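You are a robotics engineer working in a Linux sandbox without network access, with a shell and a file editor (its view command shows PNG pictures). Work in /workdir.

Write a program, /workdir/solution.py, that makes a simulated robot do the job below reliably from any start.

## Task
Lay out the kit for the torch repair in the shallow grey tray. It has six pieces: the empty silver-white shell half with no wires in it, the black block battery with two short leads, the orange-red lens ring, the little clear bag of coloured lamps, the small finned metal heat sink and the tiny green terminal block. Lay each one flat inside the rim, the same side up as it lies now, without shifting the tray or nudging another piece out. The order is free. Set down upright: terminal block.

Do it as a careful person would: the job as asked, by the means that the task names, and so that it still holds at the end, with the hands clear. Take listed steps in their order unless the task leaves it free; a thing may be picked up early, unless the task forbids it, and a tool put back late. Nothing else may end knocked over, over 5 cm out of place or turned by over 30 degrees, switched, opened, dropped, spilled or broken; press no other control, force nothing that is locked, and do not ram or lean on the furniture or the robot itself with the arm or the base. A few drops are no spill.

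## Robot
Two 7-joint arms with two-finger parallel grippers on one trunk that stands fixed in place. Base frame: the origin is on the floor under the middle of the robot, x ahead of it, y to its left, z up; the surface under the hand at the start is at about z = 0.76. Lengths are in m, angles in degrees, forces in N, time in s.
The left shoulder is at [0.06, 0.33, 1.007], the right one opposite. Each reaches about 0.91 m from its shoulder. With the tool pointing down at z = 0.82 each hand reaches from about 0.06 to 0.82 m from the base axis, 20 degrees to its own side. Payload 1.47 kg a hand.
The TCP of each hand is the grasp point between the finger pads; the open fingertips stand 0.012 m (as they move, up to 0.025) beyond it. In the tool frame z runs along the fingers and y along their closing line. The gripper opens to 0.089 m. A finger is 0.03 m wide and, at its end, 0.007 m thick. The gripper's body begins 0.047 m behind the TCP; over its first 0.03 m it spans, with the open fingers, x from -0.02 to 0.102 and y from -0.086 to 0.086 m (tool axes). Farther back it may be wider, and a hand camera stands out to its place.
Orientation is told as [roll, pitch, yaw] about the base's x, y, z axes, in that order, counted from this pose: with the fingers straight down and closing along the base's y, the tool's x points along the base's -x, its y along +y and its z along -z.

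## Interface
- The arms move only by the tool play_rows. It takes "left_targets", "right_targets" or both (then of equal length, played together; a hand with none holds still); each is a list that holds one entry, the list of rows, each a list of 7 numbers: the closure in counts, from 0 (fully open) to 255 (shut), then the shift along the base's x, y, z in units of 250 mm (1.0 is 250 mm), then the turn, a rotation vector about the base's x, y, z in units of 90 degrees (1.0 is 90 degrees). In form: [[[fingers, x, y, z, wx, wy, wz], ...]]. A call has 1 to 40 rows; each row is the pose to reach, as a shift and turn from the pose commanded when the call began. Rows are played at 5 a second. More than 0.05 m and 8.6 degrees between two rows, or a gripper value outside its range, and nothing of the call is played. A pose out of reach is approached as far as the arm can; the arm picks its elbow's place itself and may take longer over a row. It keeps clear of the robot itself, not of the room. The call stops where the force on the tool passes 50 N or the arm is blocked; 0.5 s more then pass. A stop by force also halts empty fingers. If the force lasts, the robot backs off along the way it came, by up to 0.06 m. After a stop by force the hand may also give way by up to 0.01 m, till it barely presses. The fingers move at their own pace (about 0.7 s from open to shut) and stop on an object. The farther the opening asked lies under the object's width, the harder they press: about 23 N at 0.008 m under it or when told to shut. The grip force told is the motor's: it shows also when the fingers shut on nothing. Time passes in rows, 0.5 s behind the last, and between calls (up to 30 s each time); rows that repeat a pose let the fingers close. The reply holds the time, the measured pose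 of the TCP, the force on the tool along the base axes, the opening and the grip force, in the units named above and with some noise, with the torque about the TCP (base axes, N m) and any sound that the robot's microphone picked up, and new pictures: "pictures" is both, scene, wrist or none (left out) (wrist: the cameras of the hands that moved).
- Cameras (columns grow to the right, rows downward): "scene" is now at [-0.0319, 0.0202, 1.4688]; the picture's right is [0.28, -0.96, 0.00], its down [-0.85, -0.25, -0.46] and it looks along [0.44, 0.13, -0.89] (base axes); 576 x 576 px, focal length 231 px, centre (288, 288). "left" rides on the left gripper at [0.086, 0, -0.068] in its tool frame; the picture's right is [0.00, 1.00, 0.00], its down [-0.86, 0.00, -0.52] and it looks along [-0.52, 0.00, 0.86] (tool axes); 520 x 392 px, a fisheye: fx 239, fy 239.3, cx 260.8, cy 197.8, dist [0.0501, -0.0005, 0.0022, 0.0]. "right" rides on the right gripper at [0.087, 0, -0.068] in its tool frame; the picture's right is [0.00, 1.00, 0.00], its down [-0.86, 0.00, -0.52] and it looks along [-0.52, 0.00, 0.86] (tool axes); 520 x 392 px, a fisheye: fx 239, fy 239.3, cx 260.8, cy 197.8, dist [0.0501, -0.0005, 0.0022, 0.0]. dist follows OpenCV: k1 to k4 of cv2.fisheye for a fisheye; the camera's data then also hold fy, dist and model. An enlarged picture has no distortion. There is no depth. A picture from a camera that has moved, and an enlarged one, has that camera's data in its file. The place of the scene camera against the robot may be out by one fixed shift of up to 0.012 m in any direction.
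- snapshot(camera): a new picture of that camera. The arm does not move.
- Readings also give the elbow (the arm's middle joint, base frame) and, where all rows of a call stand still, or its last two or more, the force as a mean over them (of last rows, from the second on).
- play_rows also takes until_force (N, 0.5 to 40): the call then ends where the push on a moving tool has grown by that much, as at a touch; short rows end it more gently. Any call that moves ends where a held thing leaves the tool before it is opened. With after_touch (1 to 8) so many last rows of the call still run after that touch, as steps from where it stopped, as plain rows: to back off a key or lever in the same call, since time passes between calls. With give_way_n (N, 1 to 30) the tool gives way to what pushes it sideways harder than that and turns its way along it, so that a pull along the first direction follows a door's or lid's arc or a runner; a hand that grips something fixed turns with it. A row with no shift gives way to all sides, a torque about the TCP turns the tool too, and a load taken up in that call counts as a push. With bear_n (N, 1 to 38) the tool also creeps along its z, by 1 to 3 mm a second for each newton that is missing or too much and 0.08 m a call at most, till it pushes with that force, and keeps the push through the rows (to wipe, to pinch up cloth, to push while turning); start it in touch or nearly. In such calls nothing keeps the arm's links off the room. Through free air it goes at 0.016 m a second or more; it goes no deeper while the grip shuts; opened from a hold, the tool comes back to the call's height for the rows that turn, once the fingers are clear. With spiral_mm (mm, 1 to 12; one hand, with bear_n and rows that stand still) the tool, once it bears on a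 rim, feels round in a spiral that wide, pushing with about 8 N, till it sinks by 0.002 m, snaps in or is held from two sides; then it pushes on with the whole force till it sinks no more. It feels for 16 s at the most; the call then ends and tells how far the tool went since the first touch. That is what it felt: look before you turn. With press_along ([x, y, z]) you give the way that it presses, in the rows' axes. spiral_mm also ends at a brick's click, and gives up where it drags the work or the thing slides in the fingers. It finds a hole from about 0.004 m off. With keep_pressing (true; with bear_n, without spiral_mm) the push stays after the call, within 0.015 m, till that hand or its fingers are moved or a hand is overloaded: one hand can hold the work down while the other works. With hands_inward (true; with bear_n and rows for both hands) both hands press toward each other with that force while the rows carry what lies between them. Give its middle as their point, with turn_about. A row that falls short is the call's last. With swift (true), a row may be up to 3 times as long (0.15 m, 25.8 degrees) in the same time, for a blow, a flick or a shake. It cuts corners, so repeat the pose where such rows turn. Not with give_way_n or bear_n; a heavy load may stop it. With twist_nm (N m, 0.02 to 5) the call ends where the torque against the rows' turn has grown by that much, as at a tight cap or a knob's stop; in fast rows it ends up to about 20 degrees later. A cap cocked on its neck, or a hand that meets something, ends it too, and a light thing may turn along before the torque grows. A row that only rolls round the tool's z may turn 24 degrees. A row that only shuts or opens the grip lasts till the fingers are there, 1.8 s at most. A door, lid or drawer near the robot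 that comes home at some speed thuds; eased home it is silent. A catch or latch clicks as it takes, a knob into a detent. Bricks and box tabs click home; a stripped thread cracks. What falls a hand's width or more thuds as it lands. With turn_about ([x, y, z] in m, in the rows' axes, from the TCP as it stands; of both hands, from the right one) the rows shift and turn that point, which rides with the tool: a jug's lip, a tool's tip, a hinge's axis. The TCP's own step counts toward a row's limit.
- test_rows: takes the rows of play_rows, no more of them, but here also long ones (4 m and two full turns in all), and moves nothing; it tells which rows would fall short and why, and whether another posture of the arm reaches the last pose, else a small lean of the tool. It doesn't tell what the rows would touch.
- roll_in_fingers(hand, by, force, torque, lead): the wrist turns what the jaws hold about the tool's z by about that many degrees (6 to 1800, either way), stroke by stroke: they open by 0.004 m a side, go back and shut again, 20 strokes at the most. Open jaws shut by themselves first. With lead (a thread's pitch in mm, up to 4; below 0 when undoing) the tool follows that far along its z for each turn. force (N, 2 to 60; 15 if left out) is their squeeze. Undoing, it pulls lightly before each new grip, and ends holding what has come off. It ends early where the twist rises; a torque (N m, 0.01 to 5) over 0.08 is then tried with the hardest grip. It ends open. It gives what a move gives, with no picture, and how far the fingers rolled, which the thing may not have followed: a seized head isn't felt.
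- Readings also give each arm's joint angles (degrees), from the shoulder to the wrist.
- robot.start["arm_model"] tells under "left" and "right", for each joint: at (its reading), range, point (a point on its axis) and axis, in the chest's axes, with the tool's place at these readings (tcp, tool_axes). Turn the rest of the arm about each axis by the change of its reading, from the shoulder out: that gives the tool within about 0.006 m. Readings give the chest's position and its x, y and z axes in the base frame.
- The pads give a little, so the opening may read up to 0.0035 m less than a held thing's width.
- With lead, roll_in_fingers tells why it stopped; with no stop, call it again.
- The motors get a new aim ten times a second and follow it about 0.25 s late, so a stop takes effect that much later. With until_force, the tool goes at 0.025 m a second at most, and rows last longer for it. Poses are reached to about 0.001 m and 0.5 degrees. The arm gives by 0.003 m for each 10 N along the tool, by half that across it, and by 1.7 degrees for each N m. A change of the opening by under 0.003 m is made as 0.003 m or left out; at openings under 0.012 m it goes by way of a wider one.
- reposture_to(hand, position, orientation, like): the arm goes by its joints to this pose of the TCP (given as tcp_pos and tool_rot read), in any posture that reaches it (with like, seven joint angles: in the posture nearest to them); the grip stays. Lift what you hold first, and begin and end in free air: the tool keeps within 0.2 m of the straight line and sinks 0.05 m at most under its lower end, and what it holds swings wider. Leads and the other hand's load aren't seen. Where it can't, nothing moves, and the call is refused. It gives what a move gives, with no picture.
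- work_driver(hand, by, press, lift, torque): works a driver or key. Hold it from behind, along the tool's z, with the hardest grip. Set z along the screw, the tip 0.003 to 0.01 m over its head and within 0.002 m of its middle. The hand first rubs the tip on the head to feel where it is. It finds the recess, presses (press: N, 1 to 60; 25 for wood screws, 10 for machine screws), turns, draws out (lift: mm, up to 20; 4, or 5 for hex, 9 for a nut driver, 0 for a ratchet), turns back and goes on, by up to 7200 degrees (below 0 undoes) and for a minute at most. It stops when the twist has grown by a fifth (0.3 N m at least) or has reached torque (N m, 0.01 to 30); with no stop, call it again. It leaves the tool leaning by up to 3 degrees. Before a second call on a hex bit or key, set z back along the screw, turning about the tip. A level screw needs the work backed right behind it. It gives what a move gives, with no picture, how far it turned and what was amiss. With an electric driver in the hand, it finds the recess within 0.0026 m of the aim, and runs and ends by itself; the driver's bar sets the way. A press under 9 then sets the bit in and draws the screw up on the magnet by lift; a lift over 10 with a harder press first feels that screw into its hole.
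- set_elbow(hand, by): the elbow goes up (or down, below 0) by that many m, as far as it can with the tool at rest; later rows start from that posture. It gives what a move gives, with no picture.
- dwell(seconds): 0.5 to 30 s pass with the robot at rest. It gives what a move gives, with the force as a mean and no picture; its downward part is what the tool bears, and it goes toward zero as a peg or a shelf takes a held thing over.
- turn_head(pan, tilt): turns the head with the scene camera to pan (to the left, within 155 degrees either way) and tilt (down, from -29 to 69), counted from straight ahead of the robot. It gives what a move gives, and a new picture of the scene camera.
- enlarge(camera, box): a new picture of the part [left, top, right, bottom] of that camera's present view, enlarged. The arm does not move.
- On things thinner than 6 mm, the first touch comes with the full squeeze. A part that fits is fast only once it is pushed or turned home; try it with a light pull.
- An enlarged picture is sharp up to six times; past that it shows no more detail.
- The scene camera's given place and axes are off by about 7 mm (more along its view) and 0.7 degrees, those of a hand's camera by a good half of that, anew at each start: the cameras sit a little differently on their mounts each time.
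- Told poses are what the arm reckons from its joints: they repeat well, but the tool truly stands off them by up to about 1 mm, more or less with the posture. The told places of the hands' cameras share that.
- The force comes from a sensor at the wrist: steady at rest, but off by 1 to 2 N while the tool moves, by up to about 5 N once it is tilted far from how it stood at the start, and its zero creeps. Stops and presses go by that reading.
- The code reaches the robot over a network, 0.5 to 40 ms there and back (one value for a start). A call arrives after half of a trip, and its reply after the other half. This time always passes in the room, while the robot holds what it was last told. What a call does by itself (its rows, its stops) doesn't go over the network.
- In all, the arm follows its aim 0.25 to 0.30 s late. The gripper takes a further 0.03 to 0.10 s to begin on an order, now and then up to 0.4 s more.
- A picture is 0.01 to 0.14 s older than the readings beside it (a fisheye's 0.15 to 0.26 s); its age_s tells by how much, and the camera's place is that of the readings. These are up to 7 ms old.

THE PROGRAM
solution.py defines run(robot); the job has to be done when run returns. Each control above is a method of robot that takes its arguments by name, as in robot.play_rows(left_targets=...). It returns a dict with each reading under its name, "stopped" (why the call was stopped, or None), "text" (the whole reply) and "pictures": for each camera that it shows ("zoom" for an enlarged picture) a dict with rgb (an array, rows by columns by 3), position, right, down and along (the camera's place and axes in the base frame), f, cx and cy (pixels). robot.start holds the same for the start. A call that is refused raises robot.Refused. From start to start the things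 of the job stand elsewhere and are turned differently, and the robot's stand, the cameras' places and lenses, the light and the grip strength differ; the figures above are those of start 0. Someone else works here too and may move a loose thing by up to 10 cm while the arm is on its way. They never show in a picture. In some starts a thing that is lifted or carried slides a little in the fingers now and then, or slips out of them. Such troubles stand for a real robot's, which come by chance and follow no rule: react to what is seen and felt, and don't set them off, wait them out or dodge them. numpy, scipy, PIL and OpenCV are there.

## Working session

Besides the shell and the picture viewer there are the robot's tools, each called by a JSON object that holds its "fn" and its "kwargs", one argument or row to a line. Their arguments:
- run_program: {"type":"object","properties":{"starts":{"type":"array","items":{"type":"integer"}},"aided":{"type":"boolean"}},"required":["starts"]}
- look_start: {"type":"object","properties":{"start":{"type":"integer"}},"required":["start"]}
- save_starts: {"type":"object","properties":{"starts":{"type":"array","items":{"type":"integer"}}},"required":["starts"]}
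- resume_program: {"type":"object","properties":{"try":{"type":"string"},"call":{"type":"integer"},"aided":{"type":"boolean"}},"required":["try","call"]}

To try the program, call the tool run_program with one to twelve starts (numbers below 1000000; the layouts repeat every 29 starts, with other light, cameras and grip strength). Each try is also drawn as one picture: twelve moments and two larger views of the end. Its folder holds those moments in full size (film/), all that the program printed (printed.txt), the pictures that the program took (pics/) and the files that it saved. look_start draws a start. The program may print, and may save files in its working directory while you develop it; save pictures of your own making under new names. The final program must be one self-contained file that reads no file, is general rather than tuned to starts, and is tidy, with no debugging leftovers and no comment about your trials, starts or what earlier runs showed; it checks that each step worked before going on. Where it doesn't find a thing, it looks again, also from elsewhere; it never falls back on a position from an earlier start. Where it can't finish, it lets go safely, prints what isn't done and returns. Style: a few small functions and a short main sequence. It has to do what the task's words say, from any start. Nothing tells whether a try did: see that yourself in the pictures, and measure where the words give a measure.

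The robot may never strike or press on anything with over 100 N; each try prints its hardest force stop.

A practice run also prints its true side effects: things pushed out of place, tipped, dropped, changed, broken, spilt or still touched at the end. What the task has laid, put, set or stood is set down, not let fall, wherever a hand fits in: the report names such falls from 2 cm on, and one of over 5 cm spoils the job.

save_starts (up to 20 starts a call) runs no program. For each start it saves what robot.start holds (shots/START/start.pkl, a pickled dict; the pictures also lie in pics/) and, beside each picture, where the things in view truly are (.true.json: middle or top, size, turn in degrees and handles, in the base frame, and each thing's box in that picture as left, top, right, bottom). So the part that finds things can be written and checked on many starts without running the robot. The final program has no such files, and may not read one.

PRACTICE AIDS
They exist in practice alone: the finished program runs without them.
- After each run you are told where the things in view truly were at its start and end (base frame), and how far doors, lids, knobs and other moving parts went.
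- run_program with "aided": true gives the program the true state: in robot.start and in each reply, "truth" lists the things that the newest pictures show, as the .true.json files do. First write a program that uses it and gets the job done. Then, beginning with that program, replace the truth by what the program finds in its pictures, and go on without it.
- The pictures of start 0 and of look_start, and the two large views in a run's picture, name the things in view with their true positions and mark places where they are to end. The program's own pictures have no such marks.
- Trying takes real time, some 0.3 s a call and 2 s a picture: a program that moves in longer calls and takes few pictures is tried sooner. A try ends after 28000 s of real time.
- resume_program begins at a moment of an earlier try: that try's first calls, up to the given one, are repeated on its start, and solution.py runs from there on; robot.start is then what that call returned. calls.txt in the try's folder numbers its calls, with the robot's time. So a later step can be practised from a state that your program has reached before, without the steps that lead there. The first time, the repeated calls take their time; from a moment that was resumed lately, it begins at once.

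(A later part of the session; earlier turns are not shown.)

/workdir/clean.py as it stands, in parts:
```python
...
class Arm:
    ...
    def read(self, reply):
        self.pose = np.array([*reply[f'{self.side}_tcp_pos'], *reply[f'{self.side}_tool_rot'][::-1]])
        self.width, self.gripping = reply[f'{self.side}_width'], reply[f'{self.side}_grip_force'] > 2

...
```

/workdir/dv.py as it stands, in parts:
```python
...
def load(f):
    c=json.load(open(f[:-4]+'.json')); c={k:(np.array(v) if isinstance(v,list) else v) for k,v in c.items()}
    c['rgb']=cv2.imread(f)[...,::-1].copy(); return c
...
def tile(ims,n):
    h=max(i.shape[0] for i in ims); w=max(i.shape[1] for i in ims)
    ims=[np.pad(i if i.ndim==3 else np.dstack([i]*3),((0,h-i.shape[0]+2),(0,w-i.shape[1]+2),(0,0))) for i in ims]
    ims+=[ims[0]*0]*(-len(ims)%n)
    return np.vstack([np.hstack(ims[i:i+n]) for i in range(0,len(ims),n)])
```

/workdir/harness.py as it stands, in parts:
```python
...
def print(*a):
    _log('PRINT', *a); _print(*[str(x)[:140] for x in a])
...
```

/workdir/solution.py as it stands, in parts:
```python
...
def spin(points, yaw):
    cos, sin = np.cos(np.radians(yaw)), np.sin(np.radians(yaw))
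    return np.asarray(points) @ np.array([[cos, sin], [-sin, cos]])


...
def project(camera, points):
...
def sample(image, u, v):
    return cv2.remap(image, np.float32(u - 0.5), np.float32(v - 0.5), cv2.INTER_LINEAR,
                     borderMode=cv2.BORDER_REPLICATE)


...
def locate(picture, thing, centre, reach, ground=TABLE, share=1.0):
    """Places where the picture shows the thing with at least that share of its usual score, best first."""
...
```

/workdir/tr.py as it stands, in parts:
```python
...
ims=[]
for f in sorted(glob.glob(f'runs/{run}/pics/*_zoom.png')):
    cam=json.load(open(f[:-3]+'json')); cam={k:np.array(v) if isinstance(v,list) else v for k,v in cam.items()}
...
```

{"fn": "run_program", "kwargs": {
  "starts": [319,320,321,322,323,324,325,326,327,328],
  "aided": false
}}

```text
start 319: the program ran to its end; ended at 247 s after 202 calls; force stops 0; side effects: none; picture: runs/042_start319/film.png
truly, at the start (base frame, m): lens ring middle [0.73, 0.087, 0.765], turned -90.0 degrees; parts tray top [0.313, 0.11, 0.764], turned 149.0 degrees; upper torch shell middle [0.342, 0.412, 0.771], turned 29.0 degrees; torch battery middle [0.376, -0.217, 0.77], turned 51.0 degrees; small parts bag middle [0.246, -0.231, 0.766], turned -59.0 degrees; used heat sink middle [0.304, -0.044, 0.766], turned 59.0 degrees; terminal block middle [0.376, -0.05, 0.766], turned -5.0 degrees; circuit board middle [0.605, -0.145, 0.767], turned -84.0 degrees; block battery middle [0.505, -0.229, 0.768], turned 82.0 degrees; red probe middle [0.562, -0.266, 0.765], turned 90.0 degrees; black probe middle [0.612, -0.266, 0.766], turned 90.0 degrees; stylus middle [0.52, -0.051, 0.764], turned 75.0 degrees; volume knob middle [0.558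, 0.364, 0.771], turned to 70.0 degrees (shut 0.0, open 270.0); bass knob middle [0.554, 0.383, 0.771], turned to -0.0 degrees (shut -135.0, open 135.0); glass fuse middle [0.506, -0.31, 0.763], turned -75.0 degrees; treble knob middle [0.549, 0.402, 0.771], turned to 50.0 degrees (shut -135.0, open 135.0)
truly, at the end (base frame, m): lens ring middle [0.355, 0.057, 0.769], turned -109.0 degrees; parts tray top [0.313, 0.11, 0.764], turned 149.0 degrees; upper torch shell middle [0.273, 0.102, 0.775], turned -31.0 degrees; torch battery middle [0.279, 0.159, 0.774], turned 149.0 degrees; small parts bag middle [0.384, 0.107, 0.77], turned -121.0 degrees; used heat sink middle [0.335, 0.118, 0.77], turned 149.0 degrees; terminal block middle [0.351, 0.145, 0.77], turned 59.0 degrees; torch tail cap middle [0.57, 0.57, 0.844], turned -90.0 degrees; pocket torch switch middle [0.555, 0.57, 0.802], slid to -0.0 (shut 0.0, open 0.006); pocket torch middle [0.57, 0.57, 0.798], turned -90.0 degrees; screw jar lid middle [0.66, -0.77, 0.979], turned -90.0 degrees; red probe lead middle [0.557, -0.448, 0.766]; cell tester sliding contact middle [0.59, 0.745, 0.79], slid to 0.0 (shut 0.0, open 0.012); screw jar middle [0.66, -0.77, 0.939], turned -90.0 degrees; treble knob middle [0.549, 0.402, 0.771], turned to 50.0 degrees (shut -135.0, open 135.0); cell tester middle [0.61, 0.705, 0.776], turned -90.0 degrees
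truly, parts that move: volume knob turns from 0 (shut) to 270 (open) degrees: 70 at the start, 70 to 70 on the way, 70 at the end; bass knob turns from -135 (shut) to 135 (open) degrees: -0 at the start, -0 to -0 on the way, -0 at the end; treble knob turns from -135 (shut) to 135 (open) degrees: 50 at the start, 50 to 50 on the way, 50 at the end; pocket torch switch slides from 0 (shut) to 6 (open) mm: -0 at the start, -0 to -0 on the way, -0 at the end; cell tester sliding contact slides from 0 (shut) to 12 (open) mm: 0 at the start, 0 to 0 on the way, 0 at the end; red clip jaw turns from 0 (shut) to 14 (open) degrees: -0 at the start, -0 to -0 on the way, -0 at the end; phone power button slides from 0 (shut) to 0 (open) mm: -0 at the start, -0 to -0 on the way, -0 at the end; torch slide switch slides from 0 (shut) to 4 (open) mm: 0 at the start, 0 to 0 on the way, 0 at the end
All six pieces lie in the tray.

start 320: the program ran to its end; ended at 248 s after 205 calls; force stops 0; side effects: none; picture: runs/042_start320/film.png
truly, at the start (base frame, m): lens ring middle [0.73, 0.087, 0.765], turned -90.0 degrees; parts tray top [0.293, 0.127, 0.764], turned -121.0 degrees; upper torch shell middle [0.378, 0.339, 0.771], turned -146.0 degrees; torch battery middle [0.295, -0.159, 0.77], turned 161.0 degrees; small parts bag middle [0.363, -0.076, 0.766], turned -32.0 degrees; used heat sink middle [0.29, -0.096, 0.766], turned -113.0 degrees; terminal block middle [0.385, -0.134, 0.766], turned 169.0 degrees; volume knob middle [0.558, 0.364, 0.771], turned to 70.0 degrees (shut 0.0, open 270.0); bass knob middle [0.554, 0.383, 0.771], turned to -0.0 degrees (shut -135.0, open 135.0); treble knob middle [0.549, 0.402, 0.771], turned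 to 50.0 degrees (shut -135.0, open 135.0); block battery middle [0.505, -0.229, 0.768], turned 82.0 degrees; phone middle [0.601, 0.286, 0.764], turned -78.0 degrees; stylus middle [0.52, -0.051, 0.764], turned 75.0 degrees; amplifier middle [0.607, 0.395, 0.77], turned 102.0 degrees; circuit board middle [0.605, -0.145, 0.767], turned -84.0 degrees; glass fuse middle [0.506, -0.31, 0.763], turned -75.0 degrees
truly, at the end (base frame, m): lens ring middle [0.241, 0.088, 0.769], turned -174.0 degrees; parts tray top [0.293, 0.127, 0.764], turned -121.0 degrees; upper torch shell middle [0.285, 0.166, 0.775], turned -122.0 degrees; torch battery middle [0.352, 0.139, 0.774], turned -121.0 degrees; small parts bag middle [0.291, 0.058, 0.77], turned -31.0 degrees; used heat sink middle [0.301, 0.108, 0.77], turned -122.0 degrees; terminal block middle [0.329, 0.091, 0.77], turned 148.0 degrees; torch tail cap middle [0.57, 0.57, 0.844], turned -90.0 degrees; pocket torch switch middle [0.555, 0.57, 0.802], slid to -0.0 (shut 0.0, open 0.006); pocket torch middle [0.57, 0.57, 0.798], turned -90.0 degrees; screw jar lid middle [0.66, -0.77, 0.979], turned -90.0 degrees; red probe lead middle [0.557, -0.448, 0.766]; cell tester sliding contact middle [0.59, 0.745, 0.79], slid to 0.0 (shut 0.0, open 0.012); screw jar middle [0.66, -0.77, 0.939], turned -90.0 degrees; treble knob middle [0.549, 0.402, 0.771], turned to 50.0 degrees (shut -135.0, open 135.0); cell tester middle [0.61, 0.705, 0.776], turned -90.0 degrees
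truly, parts that move: volume knob turns from 0 (shut) to 270 (open) degrees: 70 at the start, 70 to 70 on the way, 70 at the end; bass knob turns from -135 (shut) to 135 (open) degrees: -0 at the start, -0 to -0 on the way, -0 at the end; treble knob turns from -135 (shut) to 135 (open) degrees: 50 at the start, 50 to 50 on the way, 50 at the end; pocket torch switch slides from 0 (shut) to 6 (open) mm: -0 at the start, -0 to -0 on the way, -0 at the end; cell tester sliding contact slides from 0 (shut) to 12 (open) mm: 0 at the start, 0 to 0 on the way, 0 at the end; red clip jaw turns from 0 (shut) to 14 (open) degrees: -0 at the start, -0 to -0 on the way, -0 at the end; phone power button slides from 0 (shut) to 0 (open) mm: -0 at the start, -0 to -0 on the way, -0 at the end; phone volume down button slides from 0 (shut) to 0 (open) mm: -0 at the start, -0 to -0 on the way, -0 at the end
All six pieces lie in the tray.

start 321: the program ran to its end; ended at 252 s after 204 calls; force stops 0; side effects: none; picture: runs/042_start321/film.png
truly, at the start (base frame, m): lens ring middle [0.73, -0.013, 0.765], turned -90.0 degrees; parts tray top [0.363, 0.044, 0.764], turned 7.0 degrees; upper torch shell middle [0.374, 0.442, 0.771], turned -165.0 degrees; torch battery middle [0.322, -0.154, 0.77], turned -146.0 degrees; small parts bag middle [0.413, -0.353, 0.766], turned 105.0 degrees; used heat sink middle [0.326, -0.394, 0.766], turned -42.0 degrees; terminal block middle [0.283, -0.39, 0.766], turned 159.0 degrees; parts tray middle [0.363, 0.044, 0.772], turned 7.0 degrees; stylus middle [0.52, -0.151, 0.764], turned 75.0 degrees; block battery middle [0.505, -0.329, 0.768], turned 82.0 degrees; torch reflector middle [0.611, -0.007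, 0.777], turned -58.0 degrees; red clip jaw middle [0.63, 0.071, 0.767], turned to -0.0 degrees (shut 0.0, open 14.0); phone middle [0.601, 0.186, 0.764], turned -78.0 degrees; circuit board middle [0.605, -0.245, 0.767], turned -84.0 degrees; volume knob middle [0.558, 0.264, 0.771], turned to 70.0 degrees (shut 0.0, open 270.0); bass knob middle [0.554, 0.283, 0.771], turned to -0.0 degrees (shut -135.0, open 135.0)
truly, at the end (base frame, m): lens ring middle [0.427, 0.026, 0.769], turned -96.0 degrees; parts tray top [0.364, 0.044, 0.764], turned 7.0 degrees; upper torch shell middle [0.338, 0.006, 0.775], turned -173.0 degrees; torch battery middle [0.308, 0.06, 0.774], turned -173.0 degrees; small parts bag middle [0.42, 0.084, 0.77], turned 98.0 degrees; used heat sink middle [0.375, 0.062, 0.77], turned 7.0 degrees; terminal block middle [0.371, 0.093, 0.77], turned -83.0 degrees; torch tail cap middle [0.57, 0.47, 0.844], turned -90.0 degrees; pocket torch switch middle [0.555, 0.47, 0.802], slid to -0.0 (shut 0.0, open 0.006); sponge middle [0.37, 0.85, 0.776]; red probe lead middle [0.557, -0.548, 0.766]; cell tester sliding contact middle [0.59, 0.645, 0.79], slid to 0.0 (shut 0.0, open 0.012); pocket torch middle [0.57, 0.47, 0.798], turned -90.0 degrees; glass fuse middle [0.506, -0.41, 0.763], turned -75.0 degrees; rechargeable cell middle [0.555, 0.742, 0.771], turned -91.0 degrees; cell tester middle [0.61, 0.605, 0.776], turned -90.0 degrees
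truly, parts that move: red clip jaw turns from 0 (shut) to 14 (open) degrees: -0 at the start, -0 to -0 on the way, -0 at the end; volume knob turns from 0 (shut) to 270 (open) degrees: 70 at the start, 70 to 70 on the way, 70 at the end; bass knob turns from -135 (shut) to 135 (open) degrees: -0 at the start, -0 to -0 on the way, -0 at the end; pocket torch switch slides from 0 (shut) to 6 (open) mm: -0 at the start, -0 to -0 on the way, -0 at the end; cell tester sliding contact slides from 0 (shut) to 12 (open) mm: 0 at the start, 0 to 0 on the way, 0 at the end; treble knob turns from -135 (shut) to 135 (open) degrees: 50 at the start, 50 to 50 on the way, 50 at the end; phone power button slides from 0 (shut) to 0 (open) mm: -0 at the start, -0 to -0 on the way, -0 at the end; torch slide switch slides from 0 (shut) to 4 (open) mm: 0 at the start, 0 to 0 on the way, 0 at the end
All six pieces lie in the tray.

start 322: the program ran to its end; ended at 257 s after 210 calls; force stops 0; side effects: none; picture: runs/042_start322/film.png
truly, at the start (base frame, m): lens ring middle [0.73, 0.087, 0.765], turned -90.0 degrees; parts tray top [0.352, 0.105, 0.764], turned 23.0 degrees; upper torch shell middle [0.396, 0.498, 0.771], turned 65.0 degrees; torch battery middle [0.345, -0.112, 0.77], turned -115.0 degrees; small parts bag middle [0.408, -0.306, 0.766], turned -61.0 degrees; used heat sink middle [0.436, -0.201, 0.766], turned -136.0 degrees; terminal block middle [0.255, -0.109, 0.766], turned -109.0 degrees; phone middle [0.601, 0.286, 0.764], turned -78.0 degrees; red clip jaw middle [0.63, 0.171, 0.767], turned to -0.0 degrees (shut 0.0, open 14.0); volume knob middle [0.558, 0.364, 0.771], turned to 70.0 degrees (shut 0.0, open 270.0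); bass knob middle [0.554, 0.383, 0.771], turned to -0.0 degrees (shut -135.0, open 135.0); torch reflector middle [0.611, 0.093, 0.777], turned -58.0 degrees; parts tray middle [0.352, 0.105, 0.772], turned 23.0 degrees; treble knob middle [0.549, 0.402, 0.771], turned to 50.0 degrees (shut -135.0, open 135.0); small black clip jaw middle [0.685, 0.193, 0.767], turned to -0.0 degrees (shut 0.0, open 14.0); torch switch board middle [0.67, 0.138, 0.773], turned -146.0 degrees
truly, at the end (base frame, m): lens ring middle [0.285, 0.103, 0.769], turned -66.0 degrees; parts tray top [0.352, 0.105, 0.764], turned 23.0 degrees; upper torch shell middle [0.367, 0.148, 0.775], turned 24.0 degrees; torch battery middle [0.404, 0.083, 0.774], turned -156.0 degrees; small parts bag middle [0.308, 0.051, 0.77], turned -67.0 degrees; used heat sink middle [0.344, 0.084, 0.77], turned 23.0 degrees; terminal block middle [0.357, 0.057, 0.77], turned -66.0 degrees; torch tail cap middle [0.57, 0.57, 0.844], turned -90.0 degrees; pocket torch switch middle [0.555, 0.57, 0.802], slid to -0.0 (shut 0.0, open 0.006); pocket torch middle [0.57, 0.57, 0.798], turned -90.0 degrees; screw jar lid middle [0.66, -0.77, 0.979], turned -90.0 degrees; red probe lead middle [0.557, -0.448, 0.766]; screw jar middle [0.66, -0.77, 0.939], turned -90.0 degrees; cell tester sliding contact middle [0.59, 0.745, 0.79], slid to 0.0 (shut 0.0, open 0.012); treble knob middle [0.549, 0.402, 0.771], turned to 50.0 degrees (shut -135.0, open 135.0); cell tester middle [0.61, 0.705, 0.776], turned -90.0 degrees
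truly, parts that move: red clip jaw turns from 0 (shut) to 14 (open) degrees: -0 at the start, -0 to -0 on the way, -0 at the end; volume knob turns from 0 (shut) to 270 (open) degrees: 70 at the start, 70 to 70 on the way, 70 at the end; bass knob turns from -135 (shut) to 135 (open) degrees: -0 at the start, -0 to -0 on the way, -0 at the end; treble knob turns from -135 (shut) to 135 (open) degrees: 50 at the start, 50 to 50 on the way, 50 at the end; small black clip jaw turns from 0 (shut) to 14 (open) degrees: -0 at the start, -0 to -0 on the way, -0 at the end; pocket torch switch slides from 0 (shut) to 6 (open) mm: -0 at the start, -0 to -0 on the way, -0 at the end; cell tester sliding contact slides from 0 (shut) to 12 (open) mm: 0 at the start, 0 to 0 on the way, 0 at the end; torch slide switch slides from 0 (shut) to 4 (open) mm: 0 at the start, 0 to 0 on the way, 0 at the end
All six pieces lie in the tray.

start 323: the program ran to its end; ended at 263 s after 203 calls; force stops 0; side effects: none; picture: runs/042_start323/film.png
truly, at the start (base frame, m): lens ring middle [0.73, 0.037, 0.765], turned -90.0 degrees; parts tray top [0.282, 0.102, 0.764], turned 179.0 degrees; upper torch shell middle [0.44, 0.494, 0.771], turned 115.0 degrees; torch battery middle [0.406, -0.184, 0.77], turned -139.0 degrees; small parts bag middle [0.248, -0.271, 0.766], turned -54.0 degrees; used heat sink middle [0.252, -0.123, 0.766], turned 84.0 degrees; terminal block middle [0.277, -0.212, 0.766], turned 131.0 degrees; block battery middle [0.505, -0.279, 0.768], turned 82.0 degrees; stylus middle [0.52, -0.101, 0.764], turned 75.0 degrees; parts tray middle [0.282, 0.102, 0.772], turned 179.0 degrees; circuit board middle [0.605, -0.195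, 0.767], turned -84.0 degrees; volume knob middle [0.558, 0.314, 0.771], turned to 70.0 degrees (shut 0.0, open 270.0); phone middle [0.601, 0.236, 0.764], turned -78.0 degrees; bass knob middle [0.554, 0.333, 0.771], turned to -0.0 degrees (shut -135.0, open 135.0); glass fuse middle [0.506, -0.36, 0.763], turned -75.0 degrees; red probe middle [0.562, -0.316, 0.765], turned 90.0 degrees
truly, at the end (base frame, m): lens ring middle [0.343, 0.078, 0.769], turned -91.0 degrees; parts tray top [0.282, 0.102, 0.764], turned 179.0 degrees; upper torch shell middle [0.25, 0.075, 0.775], turned -1.0 degrees; torch battery middle [0.227, 0.128, 0.774], turned 179.0 degrees; small parts bag middle [0.344, 0.136, 0.77], turned -91.0 degrees; used heat sink middle [0.296, 0.121, 0.77], turned 180.0 degrees; terminal block middle [0.296, 0.152, 0.77], turned 89.0 degrees; torch tail cap middle [0.57, 0.52, 0.844], turned -90.0 degrees; pocket torch switch middle [0.555, 0.52, 0.802], slid to -0.0 (shut 0.0, open 0.006); pocket torch middle [0.57, 0.52, 0.798], turned -90.0 degrees; red probe lead middle [0.557, -0.498, 0.766]; cell tester sliding contact middle [0.59, 0.695, 0.79], slid to 0.0 (shut 0.0, open 0.012); sponge middle [0.37, 0.9, 0.776]; cell tester middle [0.61, 0.655, 0.776], turned -90.0 degrees; rechargeable cell middle [0.555, 0.792, 0.771], turned -91.0 degrees; glass fuse middle [0.506, -0.36, 0.763], turned -75.0 degrees
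truly, parts that move: volume knob turns from 0 (shut) to 270 (open) degrees: 70 at the start, 70 to 70 on the way, 70 at the end; bass knob turns from -135 (shut) to 135 (open) degrees: -0 at the start, -0 to -0 on the way, -0 at the end; pocket torch switch slides from 0 (shut) to 6 (open) mm: -0 at the start, -0 to -0 on the way, -0 at the end; cell tester sliding contact slides from 0 (shut) to 12 (open) mm: 0 at the start, 0 to 0 on the way, 0 at the end; red clip jaw turns from 0 (shut) to 14 (open) degrees: -0 at the start, -0 to -0 on the way, -0 at the end; treble knob turns from -135 (shut) to 135 (open) degrees: 50 at the start, 50 to 50 on the way, 50 at the end; phone power button slides from 0 (shut) to 0 (open) mm: -0 at the start, -0 to -0 on the way, -0 at the end; phone volume down button slides from 0 (shut) to 0 (open) mm: -0 at the start, -0 to -0 on the way, -0 at the end
All six pieces lie in the tray.

start 324: the program ran to its end; ended at 284 s after 226 calls; force stops 0; side effects: none; picture: runs/042_start324/film.png
truly, at the start (base frame, m): lens ring middle [0.73, -0.013, 0.765], turned -90.0 degrees; parts tray top [0.321, -0.044, 0.764], turned 1.0 degrees; upper torch shell middle [0.299, 0.154, 0.771], turned 111.0 degrees; torch battery middle [0.474, -0.168, 0.77], turned -90.0 degrees; small parts bag middle [0.242, -0.199, 0.766], turned -37.0 degrees; used heat sink middle [0.378, -0.192, 0.766], turned -165.0 degrees; terminal block middle [0.473, -0.241, 0.766], turned -56.0 degrees; block battery middle [0.505, -0.329, 0.768], turned 82.0 degrees; glass fuse middle [0.506, -0.41, 0.763], turned -75.0 degrees; torch tail cap middle [0.57, 0.47, 0.844], turned -90.0 degrees; red probe middle [0.562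, -0.366, 0.765], turned 90.0 degrees; black probe middle [0.612, -0.366, 0.766], turned 90.0 degrees; circuit board middle [0.605, -0.245, 0.767], turned -84.0 degrees; stylus middle [0.52, -0.151, 0.764], turned 75.0 degrees; pocket torch middle [0.57, 0.47, 0.798], turned -90.0 degrees; cell tester sliding contact middle [0.59, 0.645, 0.79], slid to 0.0 (shut 0.0, open 0.012)
truly, at the end (base frame, m): lens ring middle [0.383, -0.069, 0.769], turned -102.0 degrees; parts tray top [0.322, -0.044, 0.764], turned 1.0 degrees; upper torch shell middle [0.292, -0.077, 0.775], turned -179.0 degrees; torch battery middle [0.281, -0.002, 0.774], turned 1.0 degrees; small parts bag middle [0.385, -0.01, 0.77], turned -89.0 degrees; used heat sink middle [0.336, -0.027, 0.77], turned -179.0 degrees; terminal block middle [0.335, 0.005, 0.77], turned 91.0 degrees; torch tail cap middle [0.57, 0.47, 0.844], turned -90.0 degrees; pocket torch switch middle [0.555, 0.47, 0.802], slid to -0.0 (shut 0.0, open 0.006); sponge middle [0.37, 0.85, 0.776]; red probe lead middle [0.557, -0.548, 0.766]; cell tester sliding contact middle [0.59, 0.645, 0.79], slid to 0.0 (shut 0.0, open 0.012); pocket torch middle [0.57, 0.47, 0.798], turned -90.0 degrees; glass fuse middle [0.506, -0.41, 0.763], turned -75.0 degrees; rechargeable cell middle [0.555, 0.742, 0.771], turned -91.0 degrees; cell tester middle [0.61, 0.605, 0.776], turned -90.0 degrees
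truly, parts that move: cell tester sliding contact slides from 0 (shut) to 12 (open) mm: 0 at the start, 0 to 0 on the way, 0 at the end; pocket torch switch slides from 0 (shut) to 6 (open) mm: -0 at the start, -0 to -0 on the way, -0 at the end; red clip jaw turns from 0 (shut) to 14 (open) degrees: -0 at the start, -0 to -0 on the way, -0 at the end; small black clip jaw turns from 0 (shut) to 14 (open) degrees: -0 at the start, -0 to -0 on the way, -0 at the end; volume knob turns from 0 (shut) to 270 (open) degrees: 70 at the start, 70 to 70 on the way, 70 at the end; torch slide switch slides from 0 (shut) to 4 (open) mm: 0 at the start, 0 to 0 on the way, 0 at the end; bass knob turns from -135 (shut) to 135 (open) degrees: -0 at the start, -0 to -0 on the way, -0 at the end; treble knob turns from -135 (shut) to 135 (open) degrees: 50 at the start, 50 to 50 on the way, 50 at the end
Setback with the battery: stopped in row 4 (right hand): the held thing left the tool; the commanded pose is now the measured one
All six pieces lie in the tray.

start 325: the program ran to its end; ended at 254 s after 202 calls; force stops 0; side effects: none; picture: runs/042_start325/film.png
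truly, at the start (base frame, m): lens ring middle [0.73, 0.087, 0.765], turned -90.0 degrees; parts tray top [0.289, 0.09, 0.764], turned -176.0 degrees; upper torch shell middle [0.433, 0.548, 0.771], turned 107.0 degrees; torch battery middle [0.288, -0.193, 0.77], turned -114.0 degrees; small parts bag middle [0.393, -0.247, 0.766], turned 35.0 degrees; used heat sink middle [0.251, -0.065, 0.766], turned 14.0 degrees; terminal block middle [0.251, -0.14, 0.766], turned 4.0 degrees; block battery middle [0.505, -0.229, 0.768], turned 82.0 degrees; red probe middle [0.562, -0.266, 0.765], turned 90.0 degrees; circuit board middle [0.605, -0.145, 0.767], turned -84.0 degrees; glass fuse middle [0.506, -0.31, 0.763], turned -75.0 degrees; stylus middle [0.52, -0.051, 0.764], turned 75.0 degrees; black probe middle [0.612, -0.266, 0.766], turned 90.0 degrees; volume knob middle [0.558, 0.364, 0.771], turned to 70.0 degrees (shut 0.0, open 270.0); bass knob middle [0.554, 0.383, 0.771], turned to -0.0 degrees (shut -135.0, open 135.0); treble knob middle [0.549, 0.402, 0.771], turned to 50.0 degrees (shut -135.0, open 135.0)
truly, at the end (base frame, m): lens ring middle [0.353, 0.071, 0.769], turned -93.0 degrees; parts tray top [0.289, 0.09, 0.764], turned -176.0 degrees; upper torch shell middle [0.261, 0.059, 0.775], turned 4.0 degrees; torch battery middle [0.234, 0.111, 0.774], turned -175.0 degrees; small parts bag middle [0.348, 0.129, 0.77], turned 95.0 degrees; used heat sink middle [0.3, 0.108, 0.77], turned 5.0 degrees; terminal block middle [0.296, 0.143, 0.77], turned 95.0 degrees; torch tail cap middle [0.57, 0.57, 0.844], turned -90.0 degrees; pocket torch switch middle [0.555, 0.57, 0.802], slid to -0.0 (shut 0.0, open 0.006); pocket torch middle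 [0.57, 0.57, 0.798], turned -90.0 degrees; screw jar lid middle [0.66, -0.77, 0.979], turned -90.0 degrees; red probe lead middle [0.557, -0.448, 0.766]; screw jar middle [0.66, -0.77, 0.939], turned -90.0 degrees; cell tester sliding contact middle [0.59, 0.745, 0.79], slid to 0.0 (shut 0.0, open 0.012); treble knob middle [0.549, 0.402, 0.771], turned to 50.0 degrees (shut -135.0, open 135.0); cell tester middle [0.61, 0.705, 0.776], turned -90.0 degrees
truly, parts that move: volume knob turns from 0 (shut) to 270 (open) degrees: 70 at the start, 70 to 70 on the way, 70 at the end; bass knob turns from -135 (shut) to 135 (open) degrees: -0 at the start, -0 to -0 on the way, -0 at the end; treble knob turns from -135 (shut) to 135 (open) degrees: 50 at the start, 50 to 50 on the way, 50 at the end; pocket torch switch slides from 0 (shut) to 6 (open) mm: -0 at the start, -0 to -0 on the way, -0 at the end; cell tester sliding contact slides from 0 (shut) to 12 (open) mm: 0 at the start, 0 to 0 on the way, 0 at the end; red clip jaw turns from 0 (shut) to 14 (open) degrees: -0 at the start, -0 to -0 on the way, -0 at the end; torch slide switch slides from 0 (shut) to 4 (open) mm: 0 at the start, 0 to 0 on the way, 0 at the end
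All six pieces lie in the tray.

start 326: the program ran to its end; ended at 254 s after 216 calls; force stops 0; side effects: none; picture: runs/042_start326/film.png
truly, at the start (base frame, m): lens ring middle [0.73, 0.037, 0.765], turned -90.0 degrees; parts tray top [0.313, 0.076, 0.764], turned 147.0 degrees; upper torch shell middle [0.31, 0.253, 0.771], turned 168.0 degrees; torch battery middle [0.292, -0.217, 0.77], turned -88.0 degrees; small parts bag middle [0.413, -0.105, 0.766], turned 35.0 degrees; used heat sink middle [0.353, -0.218, 0.766], turned 131.0 degrees; terminal block middle [0.324, -0.287, 0.766], turned 170.0 degrees; block battery middle [0.505, -0.279, 0.768], turned 82.0 degrees; stylus middle [0.52, -0.101, 0.764], turned 75.0 degrees; circuit board middle [0.605, -0.195, 0.767], turned -84.0 degrees; parts tray middle [0.313, 0.076, 0.772], turned 147.0 degrees; glass fuse middle [0.506, -0.36, 0.763], turned -75.0 degrees; red probe middle [0.562, -0.316, 0.765], turned 90.0 degrees; phone middle [0.601, 0.236, 0.764], turned -78.0 degrees; torch reflector middle [0.611, 0.043, 0.777], turned -58.0 degrees; red clip jaw middle [0.63, 0.121, 0.767], turned to -0.0 degrees (shut 0.0, open 14.0)
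truly, at the end (base frame, m): lens ring middle [0.354, 0.02, 0.769], turned -108.0 degrees; parts tray top [0.313, 0.076, 0.764], turned 147.0 degrees; upper torch shell middle [0.27, 0.064, 0.775], turned 147.0 degrees; torch battery middle [0.3, 0.135, 0.774], turned -33.0 degrees; small parts bag middle [0.382, 0.07, 0.77], turned 57.0 degrees; used heat sink middle [0.331, 0.085, 0.77], turned 147.0 degrees; terminal block middle [0.349, 0.112, 0.77], turned -123.0 degrees; torch tail cap middle [0.57, 0.52, 0.844], turned -90.0 degrees; pocket torch switch middle [0.555, 0.52, 0.802], slid to -0.0 (shut 0.0, open 0.006); pocket torch middle [0.57, 0.52, 0.798], turned -90.0 degrees; red probe lead middle [0.557, -0.498, 0.766]; cell tester sliding contact middle [0.59, 0.695, 0.79], slid to 0.0 (shut 0.0, open 0.012); sponge middle [0.37, 0.9, 0.776]; cell tester middle [0.61, 0.655, 0.776], turned -90.0 degrees; rechargeable cell middle [0.555, 0.792, 0.771], turned -91.0 degrees; glass fuse middle [0.506, -0.36, 0.763], turned -75.0 degrees
truly, parts that move: red clip jaw turns from 0 (shut) to 14 (open) degrees: -0 at the start, -0 to -0 on the way, -0 at the end; pocket torch switch slides from 0 (shut) to 6 (open) mm: -0 at the start, -0 to -0 on the way, -0 at the end; cell tester sliding contact slides from 0 (shut) to 12 (open) mm: 0 at the start, 0 to 0 on the way, 0 at the end; volume knob turns from 0 (shut) to 270 (open) degrees: 70 at the start, 70 to 70 on the way, 70 at the end; bass knob turns from -135 (shut) to 135 (open) degrees: -0 at the start, -0 to -0 on the way, -0 at the end; treble knob turns from -135 (shut) to 135 (open) degrees: 50 at the start, 50 to 50 on the way, 50 at the end; torch slide switch slides from 0 (shut) to 4 (open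) mm: 0 at the start, 0 to 0 on the way, 0 at the end; phone power button slides from 0 (shut) to 0 (open) mm: -0 at the start, -0 to -0 on the way, -0 at the end
Setback with the terminal block: the terminal block is not where it was expected
All six pieces lie in the tray.

start 327: the program ran to its end; ended at 261 s after 202 calls; force stops 0; side effects: none; picture: runs/042_start327/film.png
truly, at the start (base frame, m): lens ring middle [0.73, 0.037, 0.765], turned -90.0 degrees; parts tray top [0.386, 0.035, 0.764], turned -85.0 degrees; upper torch shell middle [0.334, 0.417, 0.771], turned 67.0 degrees; torch battery middle [0.36, -0.247, 0.77], turned 147.0 degrees; small parts bag middle [0.348, -0.133, 0.766], turned -73.0 degrees; used heat sink middle [0.23, -0.108, 0.766], turned 21.0 degrees; terminal block middle [0.358, -0.32, 0.766], turned -102.0 degrees; parts tray middle [0.386, 0.035, 0.772], turned -85.0 degrees; torch reflector middle [0.611, 0.043, 0.777], turned -58.0 degrees; red clip jaw middle [0.63, 0.121, 0.767], turned to -0.0 degrees (shut 0.0, open 14.0); phone middle [0.601, 0.236, 0.764], turned -78.0 degrees; torch switch board middle [0.67, 0.088, 0.773], turned -146.0 degrees; stylus middle [0.52, -0.101, 0.764], turned 75.0 degrees; lower torch shell middle [0.675, 0.088, 0.769], turned -141.0 degrees; volume knob middle [0.558, 0.314, 0.771], turned to 70.0 degrees (shut 0.0, open 270.0); small black clip jaw middle [0.685, 0.143, 0.767], turned to -0.0 degrees (shut 0.0, open 14.0)
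truly, at the end (base frame, m): lens ring middle [0.406, 0.099, 0.769], turned -130.0 degrees; parts tray top [0.386, 0.035, 0.764], turned -85.0 degrees; upper torch shell middle [0.423, 0.009, 0.775], turned -84.0 degrees; torch battery middle [0.369, -0.02, 0.774], turned -84.0 degrees; small parts bag middle [0.346, 0.095, 0.77], turned 6.0 degrees; used heat sink middle [0.367, 0.048, 0.77], turned -83.0 degrees; terminal block middle [0.337, 0.045, 0.77], turned 6.0 degrees; torch tail cap middle [0.57, 0.52, 0.844], turned -90.0 degrees; pocket torch switch middle [0.555, 0.52, 0.802], slid to -0.0 (shut 0.0, open 0.006); pocket torch middle [0.57, 0.52, 0.798], turned -90.0 degrees; red probe lead middle [0.557, -0.498, 0.766]; cell tester sliding contact middle [0.59, 0.695, 0.79], slid to 0.0 (shut 0.0, open 0.012); sponge middle [0.37, 0.9, 0.776]; cell tester middle [0.61, 0.655, 0.776], turned -90.0 degrees; rechargeable cell middle [0.555, 0.792, 0.771], turned -91.0 degrees; glass fuse middle [0.506, -0.36, 0.763], turned -75.0 degrees
truly, parts that move: red clip jaw turns from 0 (shut) to 14 (open) degrees: -0 at the start, -0 to -0 on the way, -0 at the end; volume knob turns from 0 (shut) to 270 (open) degrees: 70 at the start, 70 to 70 on the way, 70 at the end; small black clip jaw turns from 0 (shut) to 14 (open) degrees: -0 at the start, -0 to -0 on the way, -0 at the end; pocket torch switch slides from 0 (shut) to 6 (open) mm: -0 at the start, -0 to -0 on the way, -0 at the end; cell tester sliding contact slides from 0 (shut) to 12 (open) mm: 0 at the start, 0 to 0 on the way, 0 at the end; treble knob turns from -135 (shut) to 135 (open) degrees: 50 at the start, 50 to 50 on the way, 50 at the end; torch slide switch slides from 0 (shut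) to 4 (open) mm: 0 at the start, 0 to 0 on the way, 0 at the end; bass knob turns from -135 (shut) to 135 (open) degrees: -0 at the start, -0 to -0 on the way, -0 at the end
All six pieces lie in the tray.

start 328: the program ran to its end; ended at 263 s after 216 calls; force stops 0; side effects: none; picture: runs/042_start328/film.png
truly, at the start (base frame, m): lens ring middle [0.73, 0.037, 0.765], turned -90.0 degrees; parts tray top [0.339, 0.061, 0.764], turned 121.0 degrees; upper torch shell middle [0.302, 0.466, 0.771], turned -98.0 degrees; torch battery middle [0.391, -0.221, 0.77], turned 91.0 degrees; small parts bag middle [0.279, -0.287, 0.766], turned 81.0 degrees; used heat sink middle [0.47, -0.122, 0.766], turned -15.0 degrees; terminal block middle [0.263, -0.146, 0.766], turned 81.0 degrees; block battery middle [0.505, -0.279, 0.768], turned 82.0 degrees; red probe middle [0.562, -0.316, 0.765], turned 90.0 degrees; glass fuse middle [0.506, -0.36, 0.763], turned -75.0 degrees; circuit board middle [0.605, -0.195, 0.767], turned -84.0 degrees; black probe middle [0.612, -0.316, 0.766], turned 90.0 degrees; parts tray middle [0.339, 0.061, 0.772], turned 121.0 degrees; stylus middle [0.52, -0.101, 0.764], turned 75.0 degrees; volume knob middle [0.558, 0.314, 0.771], turned to 70.0 degrees (shut 0.0, open 270.0); phone middle [0.601, 0.236, 0.764], turned -78.0 degrees
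truly, at the end (base frame, m): lens ring middle [0.328, 0.128, 0.769], turned -101.0 degrees; parts tray top [0.339, 0.061, 0.764], turned 121.0 degrees; upper torch shell middle [0.38, 0.05, 0.775], turned 121.0 degrees; torch battery middle [0.323, 0.006, 0.774], turned 121.0 degrees; small parts bag middle [0.279, 0.099, 0.77], turned 31.0 degrees; used heat sink middle [0.318, 0.064, 0.77], turned -60.0 degrees; terminal block middle [0.291, 0.046, 0.77], turned 31.0 degrees; torch tail cap middle [0.57, 0.52, 0.844], turned -90.0 degrees; pocket torch switch middle [0.555, 0.52, 0.802], slid to -0.0 (shut 0.0, open 0.006); pocket torch middle [0.57, 0.52, 0.798], turned -90.0 degrees; red probe lead middle [0.557, -0.498, 0.766]; cell tester sliding contact middle [0.59, 0.695, 0.79], slid to 0.0 (shut 0.0, open 0.012); sponge middle [0.37, 0.9, 0.776]; cell tester middle [0.61, 0.655, 0.776], turned -90.0 degrees; rechargeable cell middle [0.555, 0.792, 0.771], turned -91.0 degrees; glass fuse middle [0.506, -0.36, 0.763], turned -75.0 degrees
truly, parts that move: volume knob turns from 0 (shut) to 270 (open) degrees: 70 at the start, 70 to 70 on the way, 70 at the end; pocket torch switch slides from 0 (shut) to 6 (open) mm: -0 at the start, -0 to -0 on the way, -0 at the end; cell tester sliding contact slides from 0 (shut) to 12 (open) mm: 0 at the start, 0 to 0 on the way, 0 at the end; red clip jaw turns from 0 (shut) to 14 (open) degrees: -0 at the start, -0 to -0 on the way, -0 at the end; bass knob turns from -135 (shut) to 135 (open) degrees: -0 at the start, -0 to -0 on the way, -0 at the end; torch slide switch slides from 0 (shut) to 4 (open) mm: 0 at the start, 0 to 0 on the way, 0 at the end; treble knob turns from -135 (shut) to 135 (open) degrees: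 50 at the start, 50 to 50 on the way, 50 at the end; small black clip jaw turns from 0 (shut) to 14 (open) degrees: -0 at the start, -0 to -0 on the way, -0 at the end
Setback with the shell half: the shell half is not where it was expected
All six pieces lie in the tray.
```

```bash
cd /workdir && cat > fin.py <<'E'
import glob,json,cv2,numpy as np,clean as c
from dv import tile
ims=[]
for run in sorted(glob.glob('runs/039_*')+glob.glob('runs/041_*')+glob.glob('runs/042_*'),key=lambda s:s[-3:]):
    f=sorted(glob.glob(run+'/pics/*_zoom.png'))[-1]
    cam=json.load(open(f[:-3]+'json')); cam={k:np.array(v) if isinstance(v,list) else v for k,v in cam.items()}
    cam['rgb']=cv2.imread(f)[...,::-1].copy()
    p=c.locate(cam,c.TRAY,(0.36,0.07),0.13)[0]
    g=np.stack(np.meshgrid(np.arange(-250,250),np.arange(190,-190,-1)),-1)*.00044
    P=np.dstack([p[:2]+c.spin(g,p[2]),np.full(g.shape[:2],.774)])
    im=c.sample(cam['rgb'],*c.project(cam,P))[...,::-1].copy(); cv2.putText(im,run[-3:],(5,20),0,.7,(0,255,255),2); ims.append(im)
cv2.imwrite('v/f1.png',tile(ims[:15],3)); cv2.imwrite('v/f2.png',tile(ims[15:],3))
E
python3 fin.py; cmp solution.py runs/042_start328/solution.py && echo same
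```

```text
same
Traceback (most recent call last):
  File "/workdir/fin.py", line 8, in <module>
    p=c.locate(cam,c.TRAY,(0.36,0.07),0.13)[0]
      ~~~~~~~~~~~~~~~~~~~~~~~~~~~~~~~~~~~~~^^^
IndexError: list index out of range
```

View /workdir/v/f1.png

```text
The path /workdir/v/f1.png does not exist. Please provide a valid path.
```

View /workdir/v/f2.png

```text
The path /workdir/v/f2.png does not exist. Please provide a valid path.
```

```bash
cd /workdir && python3 - <<'E'
s=open('fin.py').read()
s=s.replace("ims=[]","""ims=[]
T=[(340,32,76),(440,10,-90),(440,60,-90),(403,84,-6),(289,122,-85),(441,110,-90),(333,22,4),(354,108,-27),(317,102,-92),(343,78,-171),(371,175,70),(360,51,177),(352,72,83),(382,104,50),(440,110,-90),(344,121,96),(440,60,-90),(327,24,-180),(416,138,-83),(313,110,149),(293,127,-121),(364,44,7),(352,105,23),(282,102,179),(322,-44,1),(289,90,-176),(313,76,147),(386,35,-85),(339,61,121)]""")
s=s.replace("p=c.locate(cam,c.TRAY,(0.36,0.07),0.13)[0]","p=np.array(T[int(run[-3:])-300])*[.001,.001,1]; print(run[-3:],f[-12:],cam['position'],len(c.locate(cam,c.TRAY,p,0.025)))")
s=s.replace("sorted(glob.glob(run+'/pics/*_zoom.png'))[-1]","sorted(glob.glob(run+'/pics/*_zoom.png'))[-1]")
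open('fin.py','w').write(s)
E
python3 fin.py
```

```text
300 322_zoom.png [ 0.3953 -0.0306  1.0195] 1
301 231_zoom.png [ 0.5071 -0.0462  1.0198] 1
302 244_zoom.png [0.5106 0.0079 1.0197] 1
303 245_zoom.png [0.475  0.0344 1.0197] 1
304 230_zoom.png [0.3534 0.0633 1.0194] 1
305 234_zoom.png [0.5153 0.068  1.0194] 1
306 231_zoom.png [ 0.3923 -0.0416  1.0192] 1
307 231_zoom.png [0.4241 0.0577 1.0196] 1
308 233_zoom.png [0.3827 0.0508 1.0195] 1
309 246_zoom.png [0.4069 0.0223 1.0191] 0
310 252_zoom.png [0.4505 0.1378 1.0192] 1
311 231_zoom.png [ 0.4209 -0.0067  1.0201] 1
312 306_zoom.png [0.2687 0.0467 1.0186] 1
313 257_zoom.png [0.4532 0.0541 1.0195] 1
314 234_zoom.png [0.5154 0.0689 1.0193] 1
315 244_zoom.png [0.4139 0.071  1.0198] 1
316 232_zoom.png [0.5086 0.0097 1.0192] 1
317 233_zoom.png [ 0.3825 -0.0408  1.0196] 1
318 326_zoom.png [0.493  0.0982 1.0191] 1
319 230_zoom.png [0.3795 0.0534 1.0194] 1
320 233_zoom.png [0.3615 0.0715 1.019 ] 1
321 233_zoom.png [ 0.425  -0.0168  1.0199] 1
322 238_zoom.png [0.4185 0.0525 1.0199] 1
323 232_zoom.png [0.3419 0.0426 1.0199] 1
324 257_zoom.png [ 0.3705 -0.1157  1.0193] 1
325 231_zoom.png [0.3461 0.0281 1.0199] 1
326 245_zoom.png [0.3721 0.0149 1.019 ] 1
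327 231_zoom.png [ 0.4504 -0.0212  1.0196] 1
328 246_zoom.png [4.018e-01 4.000e-04 1.019e+00] 1
```

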